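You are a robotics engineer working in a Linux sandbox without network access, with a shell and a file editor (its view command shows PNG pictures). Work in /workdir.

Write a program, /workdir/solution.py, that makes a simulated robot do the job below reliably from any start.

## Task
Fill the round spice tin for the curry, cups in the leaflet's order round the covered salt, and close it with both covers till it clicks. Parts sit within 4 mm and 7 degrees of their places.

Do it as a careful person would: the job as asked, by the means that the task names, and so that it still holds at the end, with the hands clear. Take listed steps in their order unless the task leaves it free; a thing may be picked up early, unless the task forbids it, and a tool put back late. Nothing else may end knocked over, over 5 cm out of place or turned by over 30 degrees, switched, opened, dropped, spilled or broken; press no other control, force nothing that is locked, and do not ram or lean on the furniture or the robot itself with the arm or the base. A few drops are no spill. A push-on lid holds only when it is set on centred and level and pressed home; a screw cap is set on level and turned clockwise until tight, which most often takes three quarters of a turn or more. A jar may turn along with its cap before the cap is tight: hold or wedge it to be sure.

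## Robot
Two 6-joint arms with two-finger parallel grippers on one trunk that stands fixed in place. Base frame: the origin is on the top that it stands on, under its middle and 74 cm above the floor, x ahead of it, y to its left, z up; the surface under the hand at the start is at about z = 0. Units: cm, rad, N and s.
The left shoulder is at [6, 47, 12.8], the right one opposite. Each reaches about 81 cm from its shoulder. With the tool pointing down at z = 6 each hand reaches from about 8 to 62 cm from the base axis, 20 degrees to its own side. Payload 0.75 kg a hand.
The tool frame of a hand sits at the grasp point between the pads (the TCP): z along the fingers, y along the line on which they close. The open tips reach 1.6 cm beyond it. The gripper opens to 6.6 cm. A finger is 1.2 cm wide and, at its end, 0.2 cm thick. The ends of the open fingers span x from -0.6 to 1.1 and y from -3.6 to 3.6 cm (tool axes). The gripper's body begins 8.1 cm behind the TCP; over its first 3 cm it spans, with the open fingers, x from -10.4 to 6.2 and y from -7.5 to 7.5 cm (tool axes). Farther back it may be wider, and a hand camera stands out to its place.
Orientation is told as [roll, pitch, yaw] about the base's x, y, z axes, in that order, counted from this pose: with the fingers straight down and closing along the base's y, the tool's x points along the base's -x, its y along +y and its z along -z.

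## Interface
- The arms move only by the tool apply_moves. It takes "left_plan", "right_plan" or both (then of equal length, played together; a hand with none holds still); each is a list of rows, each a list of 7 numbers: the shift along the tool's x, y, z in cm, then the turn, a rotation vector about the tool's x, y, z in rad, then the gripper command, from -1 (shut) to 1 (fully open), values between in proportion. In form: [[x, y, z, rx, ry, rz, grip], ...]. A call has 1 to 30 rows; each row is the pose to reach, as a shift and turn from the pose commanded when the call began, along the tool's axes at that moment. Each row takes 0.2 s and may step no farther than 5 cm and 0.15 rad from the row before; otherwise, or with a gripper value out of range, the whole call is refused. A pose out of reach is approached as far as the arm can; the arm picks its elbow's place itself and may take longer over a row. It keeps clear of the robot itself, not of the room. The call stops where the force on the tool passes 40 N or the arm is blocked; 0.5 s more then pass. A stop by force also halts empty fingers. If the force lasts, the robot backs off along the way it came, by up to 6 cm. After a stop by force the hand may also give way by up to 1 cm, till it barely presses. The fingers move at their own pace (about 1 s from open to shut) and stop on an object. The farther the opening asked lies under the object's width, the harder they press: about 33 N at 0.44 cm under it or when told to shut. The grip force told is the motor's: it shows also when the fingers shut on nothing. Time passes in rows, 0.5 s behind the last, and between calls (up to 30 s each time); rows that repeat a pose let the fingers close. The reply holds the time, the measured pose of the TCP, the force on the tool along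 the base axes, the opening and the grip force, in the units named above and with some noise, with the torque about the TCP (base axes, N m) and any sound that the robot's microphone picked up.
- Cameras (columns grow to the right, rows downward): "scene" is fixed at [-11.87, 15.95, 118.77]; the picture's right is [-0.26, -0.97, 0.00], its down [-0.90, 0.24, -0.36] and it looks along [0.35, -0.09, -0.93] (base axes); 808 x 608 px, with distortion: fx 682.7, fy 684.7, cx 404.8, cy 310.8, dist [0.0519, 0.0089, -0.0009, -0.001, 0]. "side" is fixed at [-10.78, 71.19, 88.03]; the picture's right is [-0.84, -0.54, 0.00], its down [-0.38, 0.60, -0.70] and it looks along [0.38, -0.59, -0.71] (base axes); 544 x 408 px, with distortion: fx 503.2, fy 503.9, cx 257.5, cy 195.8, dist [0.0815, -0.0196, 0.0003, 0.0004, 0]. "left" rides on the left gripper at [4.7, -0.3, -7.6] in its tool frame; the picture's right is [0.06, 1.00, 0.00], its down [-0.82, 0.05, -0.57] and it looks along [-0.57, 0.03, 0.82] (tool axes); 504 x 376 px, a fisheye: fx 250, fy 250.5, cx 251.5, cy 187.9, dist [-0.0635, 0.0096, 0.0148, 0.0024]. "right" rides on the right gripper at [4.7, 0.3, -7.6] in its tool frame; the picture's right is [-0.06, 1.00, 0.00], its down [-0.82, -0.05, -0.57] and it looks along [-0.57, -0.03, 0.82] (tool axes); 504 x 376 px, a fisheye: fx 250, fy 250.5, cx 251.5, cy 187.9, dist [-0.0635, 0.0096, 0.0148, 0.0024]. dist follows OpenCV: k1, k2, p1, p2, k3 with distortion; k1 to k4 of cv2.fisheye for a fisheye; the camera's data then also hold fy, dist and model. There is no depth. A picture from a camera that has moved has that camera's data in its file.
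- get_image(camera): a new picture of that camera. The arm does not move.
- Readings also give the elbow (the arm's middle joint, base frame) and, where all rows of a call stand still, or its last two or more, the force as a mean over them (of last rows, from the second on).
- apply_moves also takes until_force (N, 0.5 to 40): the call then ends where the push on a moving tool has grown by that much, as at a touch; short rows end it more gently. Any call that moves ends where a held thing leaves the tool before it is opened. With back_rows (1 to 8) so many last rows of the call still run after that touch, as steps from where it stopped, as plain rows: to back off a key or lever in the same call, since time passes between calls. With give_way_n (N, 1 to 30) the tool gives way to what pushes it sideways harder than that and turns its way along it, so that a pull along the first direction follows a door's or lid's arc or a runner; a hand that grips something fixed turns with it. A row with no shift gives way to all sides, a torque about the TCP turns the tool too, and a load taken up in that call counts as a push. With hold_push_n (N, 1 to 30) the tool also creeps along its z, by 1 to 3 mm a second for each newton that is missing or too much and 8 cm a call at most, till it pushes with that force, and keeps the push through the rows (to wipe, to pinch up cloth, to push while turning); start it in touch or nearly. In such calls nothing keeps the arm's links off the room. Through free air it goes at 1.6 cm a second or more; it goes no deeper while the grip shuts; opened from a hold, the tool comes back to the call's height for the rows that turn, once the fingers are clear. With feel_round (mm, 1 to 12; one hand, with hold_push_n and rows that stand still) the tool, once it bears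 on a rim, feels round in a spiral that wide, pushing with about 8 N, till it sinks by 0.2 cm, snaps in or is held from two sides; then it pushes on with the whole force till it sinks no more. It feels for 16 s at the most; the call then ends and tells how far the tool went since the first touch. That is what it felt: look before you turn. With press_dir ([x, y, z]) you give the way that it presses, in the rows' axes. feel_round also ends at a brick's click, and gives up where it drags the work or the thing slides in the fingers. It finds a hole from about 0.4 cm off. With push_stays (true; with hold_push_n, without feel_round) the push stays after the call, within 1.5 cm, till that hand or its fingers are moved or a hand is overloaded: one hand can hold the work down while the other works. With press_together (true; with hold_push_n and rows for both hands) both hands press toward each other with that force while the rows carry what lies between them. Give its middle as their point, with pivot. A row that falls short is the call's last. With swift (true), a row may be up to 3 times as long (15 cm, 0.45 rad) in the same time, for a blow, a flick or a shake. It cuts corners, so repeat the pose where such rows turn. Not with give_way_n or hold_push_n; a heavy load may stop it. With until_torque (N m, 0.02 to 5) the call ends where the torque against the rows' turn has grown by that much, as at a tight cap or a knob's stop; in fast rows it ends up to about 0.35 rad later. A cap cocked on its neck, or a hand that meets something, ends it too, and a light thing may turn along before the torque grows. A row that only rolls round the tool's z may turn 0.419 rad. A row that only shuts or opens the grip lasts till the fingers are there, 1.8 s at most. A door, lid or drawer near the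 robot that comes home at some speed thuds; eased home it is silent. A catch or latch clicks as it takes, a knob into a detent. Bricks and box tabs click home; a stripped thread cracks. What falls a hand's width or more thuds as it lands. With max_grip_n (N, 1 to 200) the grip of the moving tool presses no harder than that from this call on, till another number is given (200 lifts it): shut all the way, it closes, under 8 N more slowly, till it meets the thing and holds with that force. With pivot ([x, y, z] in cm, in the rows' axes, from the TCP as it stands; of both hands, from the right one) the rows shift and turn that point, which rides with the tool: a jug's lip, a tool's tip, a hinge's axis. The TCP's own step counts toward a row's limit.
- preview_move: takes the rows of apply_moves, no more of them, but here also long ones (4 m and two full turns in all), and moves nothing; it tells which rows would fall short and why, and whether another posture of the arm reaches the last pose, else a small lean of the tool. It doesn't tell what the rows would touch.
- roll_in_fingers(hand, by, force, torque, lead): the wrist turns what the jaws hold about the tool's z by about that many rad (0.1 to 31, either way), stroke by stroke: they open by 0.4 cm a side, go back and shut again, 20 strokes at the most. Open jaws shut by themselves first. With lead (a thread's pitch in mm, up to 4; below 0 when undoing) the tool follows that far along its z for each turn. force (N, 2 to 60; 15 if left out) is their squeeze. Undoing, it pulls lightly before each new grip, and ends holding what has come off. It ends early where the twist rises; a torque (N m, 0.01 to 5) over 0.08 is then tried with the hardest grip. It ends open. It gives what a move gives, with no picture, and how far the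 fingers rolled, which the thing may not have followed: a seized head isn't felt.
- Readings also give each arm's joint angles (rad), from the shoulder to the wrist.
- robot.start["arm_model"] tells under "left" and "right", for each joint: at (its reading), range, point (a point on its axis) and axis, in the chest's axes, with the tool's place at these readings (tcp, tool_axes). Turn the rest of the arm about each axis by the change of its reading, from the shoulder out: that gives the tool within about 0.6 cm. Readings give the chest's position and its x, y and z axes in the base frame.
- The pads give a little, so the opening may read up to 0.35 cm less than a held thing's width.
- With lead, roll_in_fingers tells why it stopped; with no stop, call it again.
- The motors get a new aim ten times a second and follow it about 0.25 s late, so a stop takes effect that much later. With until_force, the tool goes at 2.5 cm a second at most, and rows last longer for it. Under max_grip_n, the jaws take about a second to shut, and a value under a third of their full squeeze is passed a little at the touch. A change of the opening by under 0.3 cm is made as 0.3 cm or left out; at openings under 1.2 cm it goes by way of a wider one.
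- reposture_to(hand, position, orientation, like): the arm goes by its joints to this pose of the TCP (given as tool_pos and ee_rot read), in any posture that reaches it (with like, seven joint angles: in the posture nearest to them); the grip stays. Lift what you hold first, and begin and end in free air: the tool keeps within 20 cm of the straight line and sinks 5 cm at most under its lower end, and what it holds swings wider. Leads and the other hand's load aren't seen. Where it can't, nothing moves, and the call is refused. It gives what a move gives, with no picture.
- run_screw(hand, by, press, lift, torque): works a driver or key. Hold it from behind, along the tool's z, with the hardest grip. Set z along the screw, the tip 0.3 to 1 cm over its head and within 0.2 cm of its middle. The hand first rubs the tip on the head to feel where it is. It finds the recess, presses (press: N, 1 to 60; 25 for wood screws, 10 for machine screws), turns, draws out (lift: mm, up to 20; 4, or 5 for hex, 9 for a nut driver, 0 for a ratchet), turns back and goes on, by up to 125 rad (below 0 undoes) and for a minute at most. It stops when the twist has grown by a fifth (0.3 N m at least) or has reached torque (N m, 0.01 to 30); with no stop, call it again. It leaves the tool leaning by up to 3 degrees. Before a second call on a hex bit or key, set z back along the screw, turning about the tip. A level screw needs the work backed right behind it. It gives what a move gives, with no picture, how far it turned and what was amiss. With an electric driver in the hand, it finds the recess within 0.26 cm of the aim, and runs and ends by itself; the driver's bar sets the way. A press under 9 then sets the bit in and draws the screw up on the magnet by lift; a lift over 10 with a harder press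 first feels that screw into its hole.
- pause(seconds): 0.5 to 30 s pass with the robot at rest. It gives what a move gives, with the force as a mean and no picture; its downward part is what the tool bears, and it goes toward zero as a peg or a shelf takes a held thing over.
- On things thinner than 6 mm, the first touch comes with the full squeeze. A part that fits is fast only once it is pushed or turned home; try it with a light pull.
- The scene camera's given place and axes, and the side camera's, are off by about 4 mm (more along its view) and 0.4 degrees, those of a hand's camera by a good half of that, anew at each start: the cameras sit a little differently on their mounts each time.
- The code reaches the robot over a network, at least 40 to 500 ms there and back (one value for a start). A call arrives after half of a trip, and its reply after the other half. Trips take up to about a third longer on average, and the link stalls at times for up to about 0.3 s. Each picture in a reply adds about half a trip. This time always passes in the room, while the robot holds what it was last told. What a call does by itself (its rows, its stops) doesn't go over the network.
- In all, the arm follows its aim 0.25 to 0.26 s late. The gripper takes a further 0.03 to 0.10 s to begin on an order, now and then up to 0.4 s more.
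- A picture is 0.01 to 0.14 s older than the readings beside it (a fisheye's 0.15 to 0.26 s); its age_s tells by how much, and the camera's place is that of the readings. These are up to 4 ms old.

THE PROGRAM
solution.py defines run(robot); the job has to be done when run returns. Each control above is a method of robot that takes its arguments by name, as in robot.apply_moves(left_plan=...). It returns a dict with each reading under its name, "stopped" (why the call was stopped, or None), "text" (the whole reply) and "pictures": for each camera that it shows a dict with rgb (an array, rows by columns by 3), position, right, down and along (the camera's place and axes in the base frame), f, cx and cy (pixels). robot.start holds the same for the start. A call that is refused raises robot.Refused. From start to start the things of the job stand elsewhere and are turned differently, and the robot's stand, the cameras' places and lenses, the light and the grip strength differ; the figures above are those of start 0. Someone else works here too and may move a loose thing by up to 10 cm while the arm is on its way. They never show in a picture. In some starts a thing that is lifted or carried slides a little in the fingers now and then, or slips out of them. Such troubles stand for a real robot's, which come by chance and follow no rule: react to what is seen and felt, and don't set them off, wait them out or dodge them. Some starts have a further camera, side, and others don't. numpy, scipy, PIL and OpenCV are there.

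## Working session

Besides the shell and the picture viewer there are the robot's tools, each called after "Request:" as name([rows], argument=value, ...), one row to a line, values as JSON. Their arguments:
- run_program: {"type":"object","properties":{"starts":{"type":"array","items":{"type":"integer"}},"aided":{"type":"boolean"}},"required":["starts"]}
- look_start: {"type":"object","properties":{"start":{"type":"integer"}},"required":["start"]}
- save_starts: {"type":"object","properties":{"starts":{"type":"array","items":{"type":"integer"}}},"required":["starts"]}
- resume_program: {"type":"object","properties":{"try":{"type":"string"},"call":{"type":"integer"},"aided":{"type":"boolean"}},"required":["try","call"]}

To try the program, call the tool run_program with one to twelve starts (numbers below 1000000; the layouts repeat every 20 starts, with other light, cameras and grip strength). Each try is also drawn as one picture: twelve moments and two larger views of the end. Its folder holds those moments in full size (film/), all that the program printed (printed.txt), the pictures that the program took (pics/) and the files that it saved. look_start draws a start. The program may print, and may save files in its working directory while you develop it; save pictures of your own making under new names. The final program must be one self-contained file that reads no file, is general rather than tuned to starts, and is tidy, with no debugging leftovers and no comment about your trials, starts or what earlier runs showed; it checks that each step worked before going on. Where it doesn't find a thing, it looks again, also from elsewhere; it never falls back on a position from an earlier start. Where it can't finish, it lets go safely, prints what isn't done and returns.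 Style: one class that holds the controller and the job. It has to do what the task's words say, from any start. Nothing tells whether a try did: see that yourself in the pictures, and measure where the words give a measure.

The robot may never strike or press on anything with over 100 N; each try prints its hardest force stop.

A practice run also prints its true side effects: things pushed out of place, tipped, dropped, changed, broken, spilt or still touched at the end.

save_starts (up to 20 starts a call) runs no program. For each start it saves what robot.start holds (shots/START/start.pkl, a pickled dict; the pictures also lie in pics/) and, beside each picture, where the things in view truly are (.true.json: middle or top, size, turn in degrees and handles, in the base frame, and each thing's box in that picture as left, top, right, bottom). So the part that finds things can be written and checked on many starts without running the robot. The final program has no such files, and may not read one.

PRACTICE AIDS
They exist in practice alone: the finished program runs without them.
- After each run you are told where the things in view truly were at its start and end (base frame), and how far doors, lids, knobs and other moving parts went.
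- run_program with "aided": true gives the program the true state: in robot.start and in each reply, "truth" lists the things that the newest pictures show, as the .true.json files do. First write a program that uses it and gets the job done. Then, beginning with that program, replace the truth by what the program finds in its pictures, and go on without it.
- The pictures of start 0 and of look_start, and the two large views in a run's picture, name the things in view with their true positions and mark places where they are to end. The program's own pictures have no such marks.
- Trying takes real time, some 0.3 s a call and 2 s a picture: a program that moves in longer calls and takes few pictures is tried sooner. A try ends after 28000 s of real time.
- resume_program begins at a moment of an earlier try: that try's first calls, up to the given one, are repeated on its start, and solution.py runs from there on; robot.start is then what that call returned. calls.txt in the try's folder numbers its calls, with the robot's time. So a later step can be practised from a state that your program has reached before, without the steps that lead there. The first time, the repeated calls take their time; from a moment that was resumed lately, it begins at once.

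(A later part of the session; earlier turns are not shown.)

View /workdir/tmp/b.png

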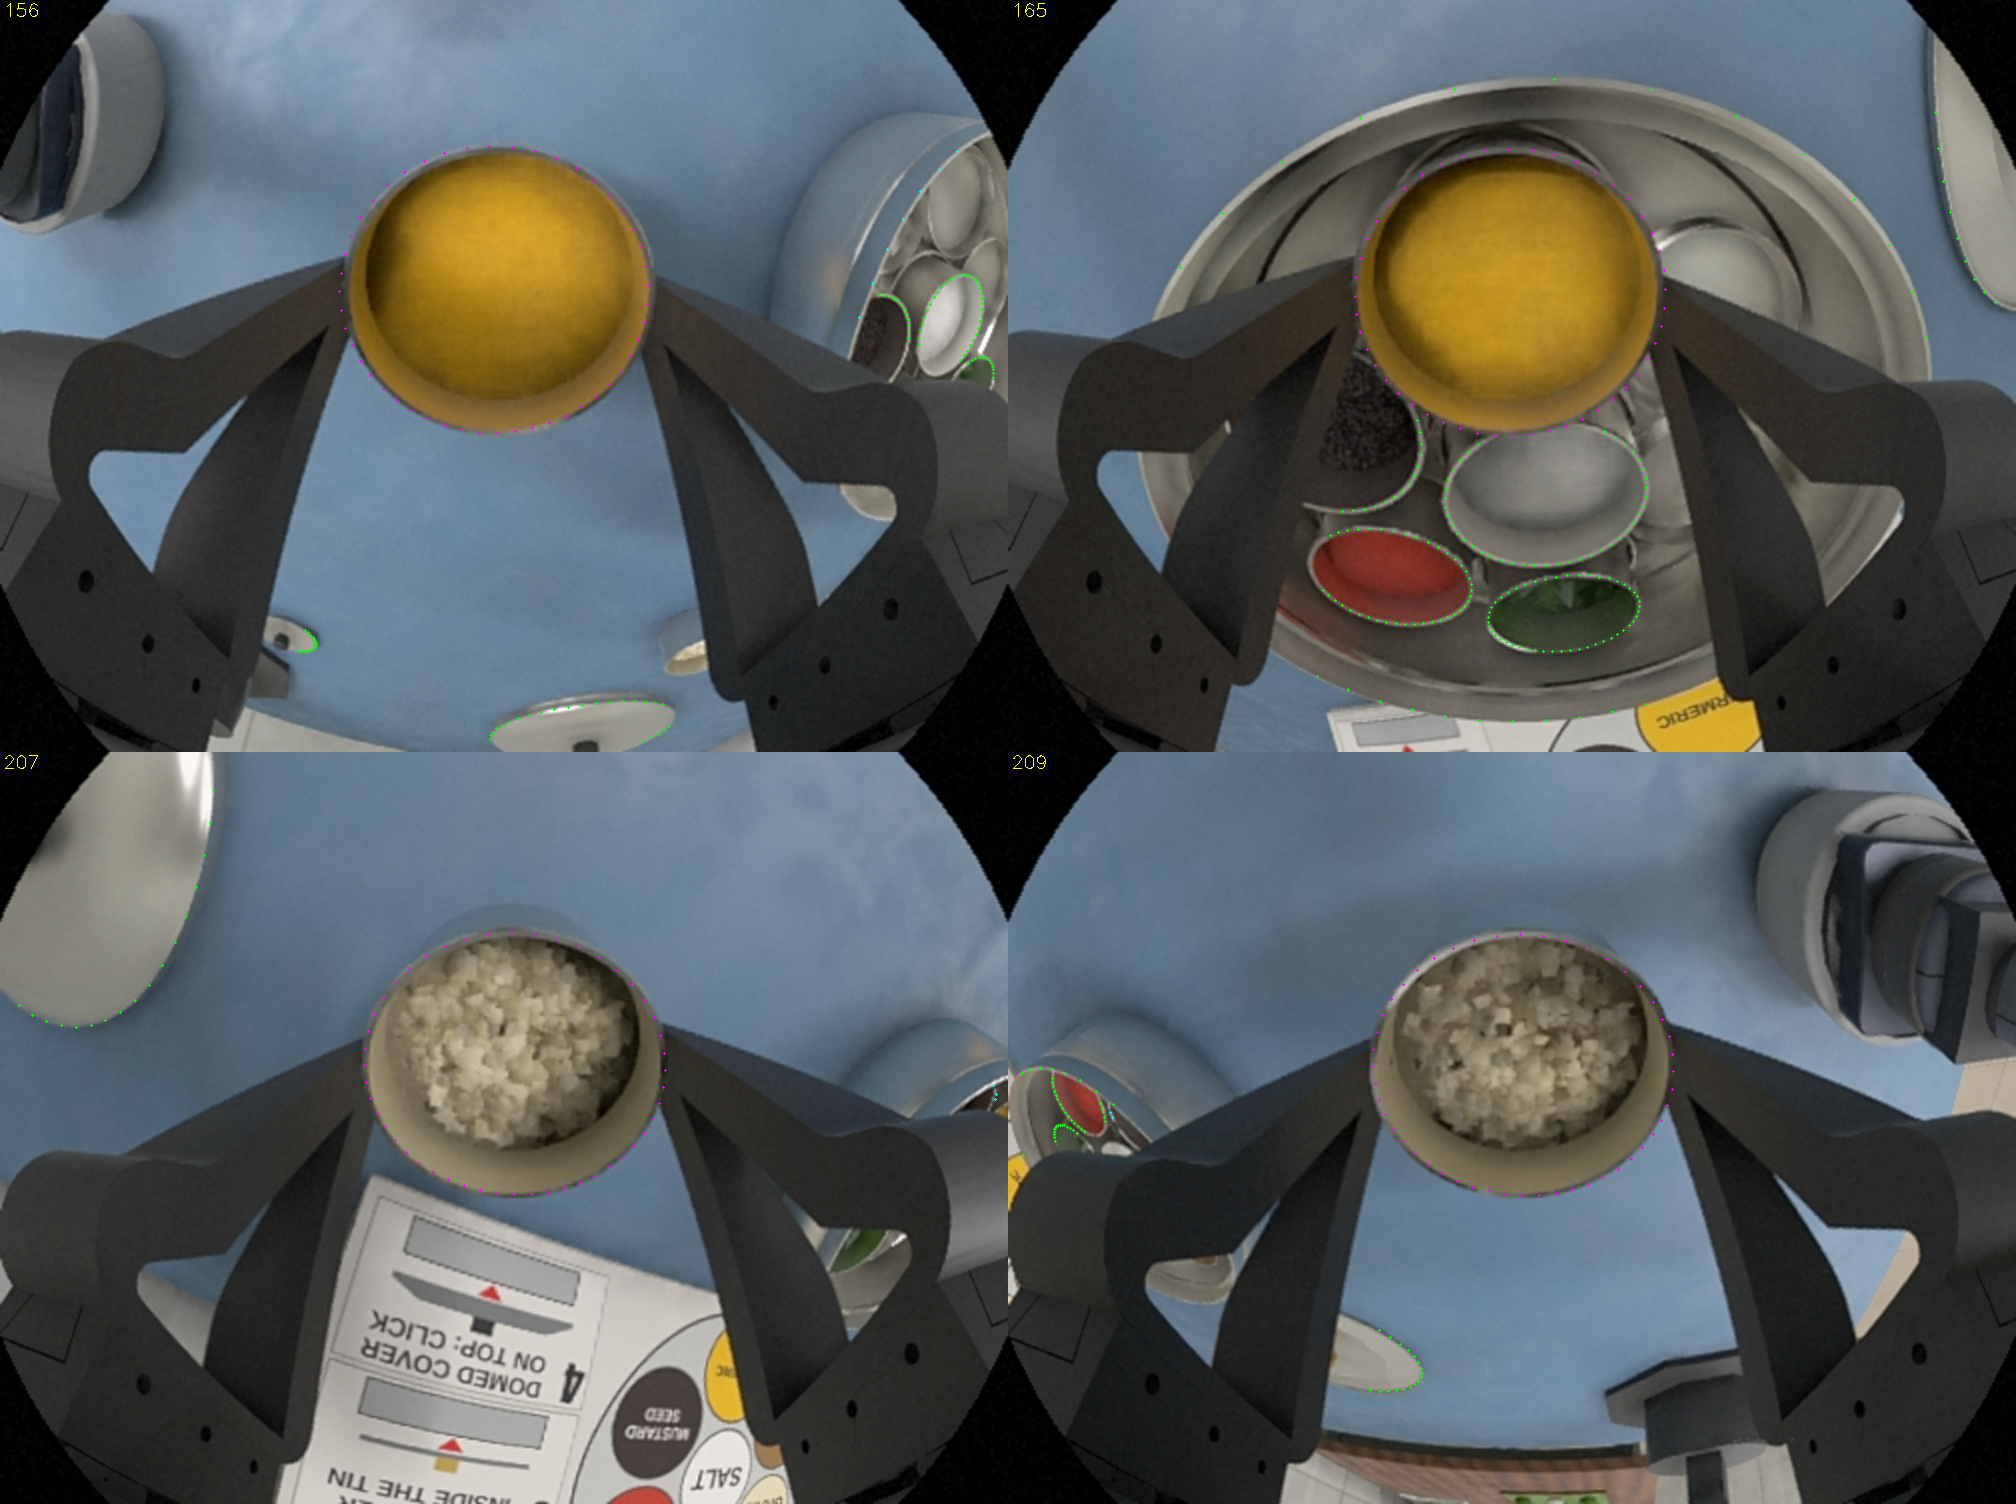

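View /workdir/tmp/a.png

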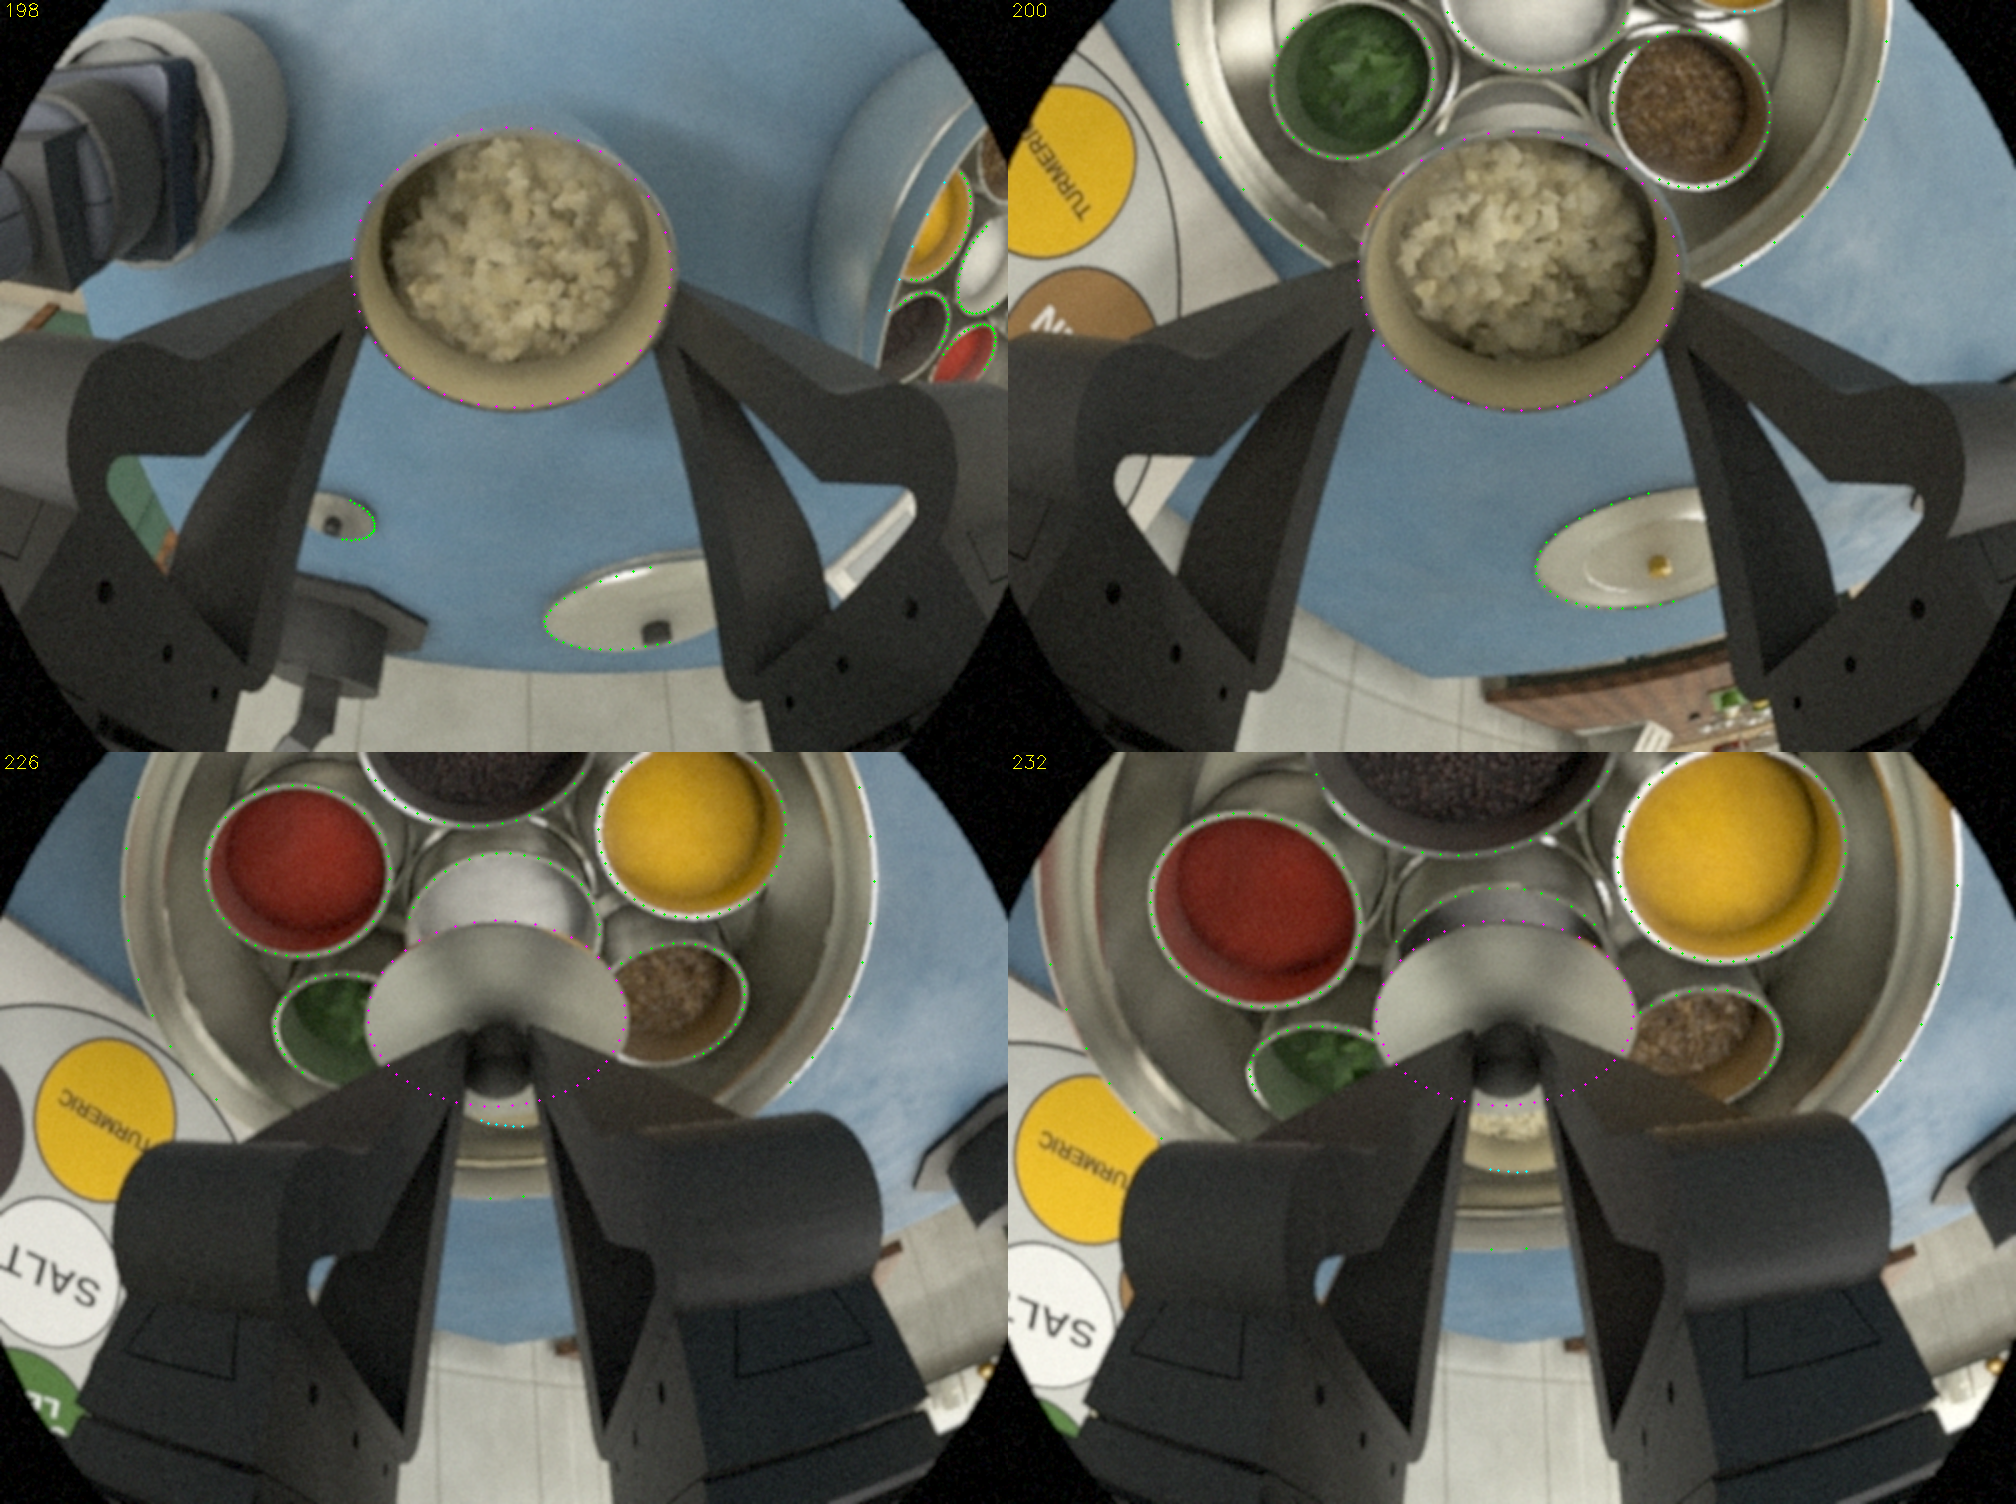

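```bash
cd /workdir; ls; wc -l src/*.py; cat src/1_head.py
```

```text
dev
pics
runs
shots
solution.py
src
start0
tmp
  237 src/1_head.py
  493 src/2_model.py
  189 src/3_motion.py
  345 src/4_job.py
 1264 total
"""Fill the spice tin as its leaflet shows and close it with its covers.

Every part is round, so all measuring is done by fitting known circles to edges in the pictures.
One Kalman filter holds the places of the parts and the errors of the arms and cameras.
Lengths are in cm, angles in rad, and poses are true poses in the base frame unless named "read".
"""
from itertools import product
from types import SimpleNamespace as Record

import cv2
import numpy as np
from scipy.ndimage import gaussian_filter1d
from scipy.optimize import least_squares, linear_sum_assignment
from scipy.spatial.transform import Rotation

HANDS = ("left", "right")
UP = np.array([0.0, 0.0, 1.0])
POINTING_DOWN = np.diag([-1.0, 1.0, -1.0])

# The parts. "ring" is the radius and height of the circle that shows best in pictures.
TIN, SALT, SALT_COVER, FLAT_COVER, DOME = "tin", "salt", "salt cover", "flat cover", "domed cover"
CUPS = (SALT, "curry leaf", "chilli powder", "mustard seed", "turmeric", "cumin", "split gram")
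CUP = Record(radius=2.8, body=3.4, height=3.4, ring=(2.745, 3.37), edge="rim", width=5.55, grasp=2.2)
SHAPES = {name: CUP for name in CUPS}
SHAPES[TIN] = Record(radius=10.2, body=6.6, height=6.6, ring=(10.1, 6.53), edge="ridge")
SHAPES[SALT_COVER] = Record(radius=2.8, body=0.6, height=1.9, ring=(2.82, 0.55), edge="outline", width=1.3, grasp=0.95)
SHAPES[FLAT_COVER] = Record(radius=9.8, body=0.4, height=1.7, ring=(9.78, 0.35), edge="outline", width=1.75, grasp=0.8)
SHAPES[DOME] = Record(radius=10.6, body=2.3, height=4.3, ring=(10.45, 1.1), edge="outline", width=2.9, grasp=2.9)
SEAT_PITCH, SEAT_RADIUS, SEAT_HEIGHT, TIN_FLOOR = 6.3, 3.07, 1.2, 0.4
TIN_BORE, LEDGE_RADIUS, LEDGE_TOP = 10.05, 9.55, 5.4
RESTING_HEIGHT = {**dict.fromkeys(CUPS, TIN_FLOOR), SALT_COVER: 3.3, FLAT_COVER: 5.4, DOME: 5.6}
ENTRY_HEIGHT = {**dict.fromkeys(CUPS, 1.3), SALT_COVER: 3.8, FLAT_COVER: 6.6, DOME: 6.6}
SET_ON_BELOW = {**dict.fromkeys(CUPS, 0.85), SALT_COVER: 3.6, FLAT_COVER: 5.9, DOME: 6.3}

# The leaflet: a leaning card with a ring of coloured discs, placed by the middle of its lower edge.
LEAFLET = Record(lean=0.548, half_width=21.0, height=26.5, depth=19.5, centre=(7.35, 14.3), pitch=8.18, disc=3.85)

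# Colours as log(red, green, blue) relative to the table top.
CUP_COLOURS = {
    SALT: (0.8, 0.53, 0.31), "curry leaf": (-0.55, -0.54, -1.2), "chilli powder": (0.57, -0.82, -1.23),
    "mustard seed": (-0.75, -1.13, -1.36), "turmeric": (0.86, 0.26, -1.52), "cumin": (-0.02, -0.53, -1.07),
    "split gram": (0.66, 0.33, -0.12)}
DISC_COLOURS = {
    SALT: (1.05, 0.78, 0.57), "curry leaf": (-0.04, 0.03, -0.72), "chilli powder": (0.82, -0.54, -0.94),
    "mustard seed": (-0.33, -0.72, -0.92), "turmeric": (1.0, 0.5, -1.15), "cumin": (0.54, 0.0, -0.63),
    "split gram": (0.99, 0.67, 0.31)}
STEEL_HUE = (0.27, 0.0, -0.28)

# The hand, in the tool frame.
TIP = np.array([0.33, -0.07, 1.6])
FULLY_OPEN = 6.6
JOINTS = [0, 1, 3, 4, 5, 6]
WRIST, REACH = 20.0, 59.8
CARRY_HEIGHT = 8.4
GRIP_FORCE = 20
LEANS = np.radians([0, 5, -5, 10, -10, 15, 20, 25, 30, 35, 40])
SHIFTS = (0, 0.25, -0.2, 0.5)
RELAY_COST = 1.2
FRICTION_LAG = np.array([0.0015, 0.007, 0.005, 0.001, 0.002, 0.002])
LAG_BY_REACH = np.array([0, 0.0002, 0, 0, 0, 0])
COMPLIANCE = np.array([6, 3.3, 3, 12, 12, 20]) * 1e-5


class Trouble(Exception):
    """A step did not work."""


def wrap(angle):
    return (angle + np.pi) % (2 * np.pi) - np.pi


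def turn(vector):
    """Rotation matrix of a rotation vector."""
    return cv2.Rodrigues(np.array(vector, float))[0]


def turn_vector(matrix):
    return Rotation.from_matrix(matrix).as_rotvec()


def level(angle):
    """Level unit vector with this bearing."""
    return np.array([np.cos(angle), np.sin(angle), 0.0])


def bearing(vector):
    return np.arctan2(vector[1], vector[0])


def tool_axes(heading, lean):
    """Tool axes whose camera faces `heading`, with the fingers leaning that way by `lean`."""
    return turn(heading * UP) @ turn([0, -lean, 0]) @ POINTING_DOWN


def heading_of(axes):
    return bearing(np.cross(axes[:, 1], UP))


def blend(start, goal, share):
    """The pose that lies this share of the way between two poses."""
    return start[0] + share * (goal[0] - start[0]), turn(share * turn_vector(goal[1] @ start[1].T)) @ start[1]


def distance(start, goal):
    """Length of the way between two poses; a radian counts as 25 cm."""
    return max(np.linalg.norm(goal[0] - start[0]), 25 * np.linalg.norm(turn_vector(goal[1] @ start[1].T)))


def eased(length, pace):
    """Shares of a way, one for each row, that start and end gently."""
    count = int(np.ceil(length / pace)) + 2
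    speeds = np.minimum(1, np.minimum(np.arange(1, count + 1), np.arange(count, 0, -1)) / 3)
    return np.cumsum(speeds) / speeds.sum()


def moved(pose, shift):
    return pose[0] + shift, pose[1]


def corner_gap(first, second):
    """Signed distance from a corner, given the signed distances from its two faces."""
    return np.hypot(np.maximum(first, 0), np.maximum(second, 0)) + np.minimum(np.maximum(first, second), 0)


def circle(radius, height, count):
    angles = np.linspace(0, 2 * np.pi, count, endpoint=False)
    return np.c_[radius * np.cos(angles), radius * np.sin(angles), np.full(count, height)]


def box(xs, ys, zs):
    return np.stack(np.meshgrid(xs, ys, zs, indexing="ij"), -1).reshape(-1, 3).astype(float)


def finger_points(opening, side):
    """Points on the outer face of one finger, which is a wedge."""
    rows = []
    for back in (0, 0.4, 0.8, 1.2, 1.6, 2, 2.5, 3, 3.5, 4, 4.5, 5, 5.5, 6.2, 7, 9):
        half, thick = min(0.5 + 0.3 * back, 2.8), min(0.2 + 0.43 * back, 2.7)
        rows.append(TIP + box(np.linspace(-half, half, 5), [side * (opening / 2 + thick)], [-back]))
    return np.vstack(rows)


def hand_points(opening):
    """Points on the fingers, the gripper's body, its two camera housings and the wrist."""
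    return np.vstack([
        finger_points(opening, -1), finger_points(opening, 1),
        box([-3.4, 0, 3.4], np.linspace(-7.7, 7.7, 9), [-7.7, -13]),
        box([4.3, 6.3], [-1.2, 0, 1.2], [-6.6, -9]),
        box([-6, -7.7, -9.4], [-2.4, 0, 2.4], [-8.1]), box([-11], [-2.4, 0, 2.4], [-10.5, -13]),
        box([-4, 4], [-4, 4], [-20])])


def to_pixels(view, local):
    """Pixels of points that are given in the camera's own axes."""
    k = view.dist
    if view.fisheye:
        off = np.hypot(local[..., 0], local[..., 1]) + 1e-9
        angle = np.arctan2(off, local[..., 2])
        a2 = np.minimum(angle, 1.3) ** 2
        flat = local[..., :2] * (angle * (1 + a2 * (k[0] + a2 * (k[1] + a2 * (k[2] + a2 * k[3])))) / off)[..., None]
    else:
        flat = local[..., :2] / np.maximum(local[..., 2:], 1.0)
        x, y = flat[..., 0], flat[..., 1]
        r2 = x * x + y * y
        gain = 1 + r2 * (k[0] + r2 * (k[1] + r2 * k[4]))
        flat = np.stack([x * gain + 2 * k[2] * x * y + k[3] * (r2 + 2 * x * x),
                         y * gain + k[2] * (r2 + 2 * y * y) + 2 * k[3] * x * y], -1)
    return np.clip(flat * view.focal + view.centre, -4000, 4000)


def project(view, points):
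    return to_pixels(view, (points - view.place) @ view.axes)


def sample(image, pixels, smooth=cv2.INTER_LINEAR):
    """Values of an image at an array of pixels; zero outside it."""
    grid = pixels.reshape(-1, pixels.shape[-2], 2).astype(np.float32)
    return cv2.remap(image, grid, None, smooth).reshape(pixels.shape[:-1] + image.shape[2:])


def outward_normals(pixels, inside, closed=True):
    along = np.roll(pixels, -1, 0) - np.roll(pixels, 1, 0) if closed else np.gradient(pixels, axis=0)
    normals = np.c_[along[:, 1], -along[:, 0]]
    normals /= np.linalg.norm(normals, axis=1, keepdims=True) + 1e-9
    return normals if np.sum((pixels - inside) * normals) > 0 else -normals


def find_edges(view, pixels, normals, reach, kind, on_table=False):
    """Search along the normals for an edge. Returns the edge pixels and which of them are real.

    A "ridge" is a thin bright line, an "outline" is brighter inside, a "finger" is dark inside,
    and a "rim" is a ridge or else any change of colour.
    With on_table, the table has to show outside the edge and not inside it.
    """
    step = 0.25 if reach < 6 else 0.5
    margin = int(5 / step)
    offsets = np.arange(-int(reach / step) - margin, int(reach / step) + margin + 1) * step
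    lines = pixels[:, None] + normals[:, None] * offsets[:, None]
    sideways = np.c_[-normals[:, 1], normals[:, 0]][:, None]

    def profile(image):
        return sum(sample(image, lines + sideways * k, cv2.INTER_CUBIC) for k in (-1, 0, 1)) / 3

    def shifted(values, by):
        return np.roll(values, -int(by / step), 1)

    values = profile({"outline": view.red, "finger": view.bright}.get(kind, view.white))
    if kind in ("ridge", "rim"):
        strength = -gaussian_filter1d(values, 1 / step, order=2, truncate=5) / step ** 2 / 0.02
    else:
        strength = gaussian_filter1d(values, 0.7 / step, order=1) / step / (0.06 if kind == "finger" else -0.025)
    strength /= gaussian_filter1d(values, 1.5 / step) + 20
    if kind == "rim":
        change = np.linalg.norm(gaussian_filter1d(profile(view.colour), 0.6 / step, axis=1, order=1), axis=2) / step
        strength = np.maximum(strength, 1.6 * change / (change + 0.04))
    peaks = (strength >= np.roll(strength, 1, 1)) & (strength > np.roll(strength, -1, 1))
    if kind == "finger":
        peaks &= shifted(values, -3) < 0.62 * view.table.max()
    else:
        peaks &= sample(view.clear, lines, cv2.INTER_NEAREST) > 0
    if on_table:
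        blue = profile(view.blue)
        peaks &= (shifted(blue, 3) > 0.4) & (shifted(blue, -2) < 0.4)
    score = np.where(peaks, np.minimum(strength, 4) * (1 - 0.3 * (offsets / reach) ** 2), 0)[:, margin:-margin]
    best, rows = score.argmax(1) + margin, np.arange(len(pixels))
    before, peak, after = (strength[rows, best + k] for k in (-1, 0, 1))
    fine = np.clip(0.5 * (before - after) / (before - 2 * peak + after - 1e-9), -1, 1)
    return pixels + normals * (offsets[best] + step * fine)[:, None], score.max(1) > 0.8


def colour_distance(colours, reference):
    """Distance between log colours in which the hue counts for more than the brightness."""
    difference = colours - np.asarray(reference, np.float32)
    mean = difference.mean(-1, keepdims=True)
    return np.sqrt(((difference - mean) ** 2).sum(-1) + 0.12 * mean[..., 0] ** 2)
```

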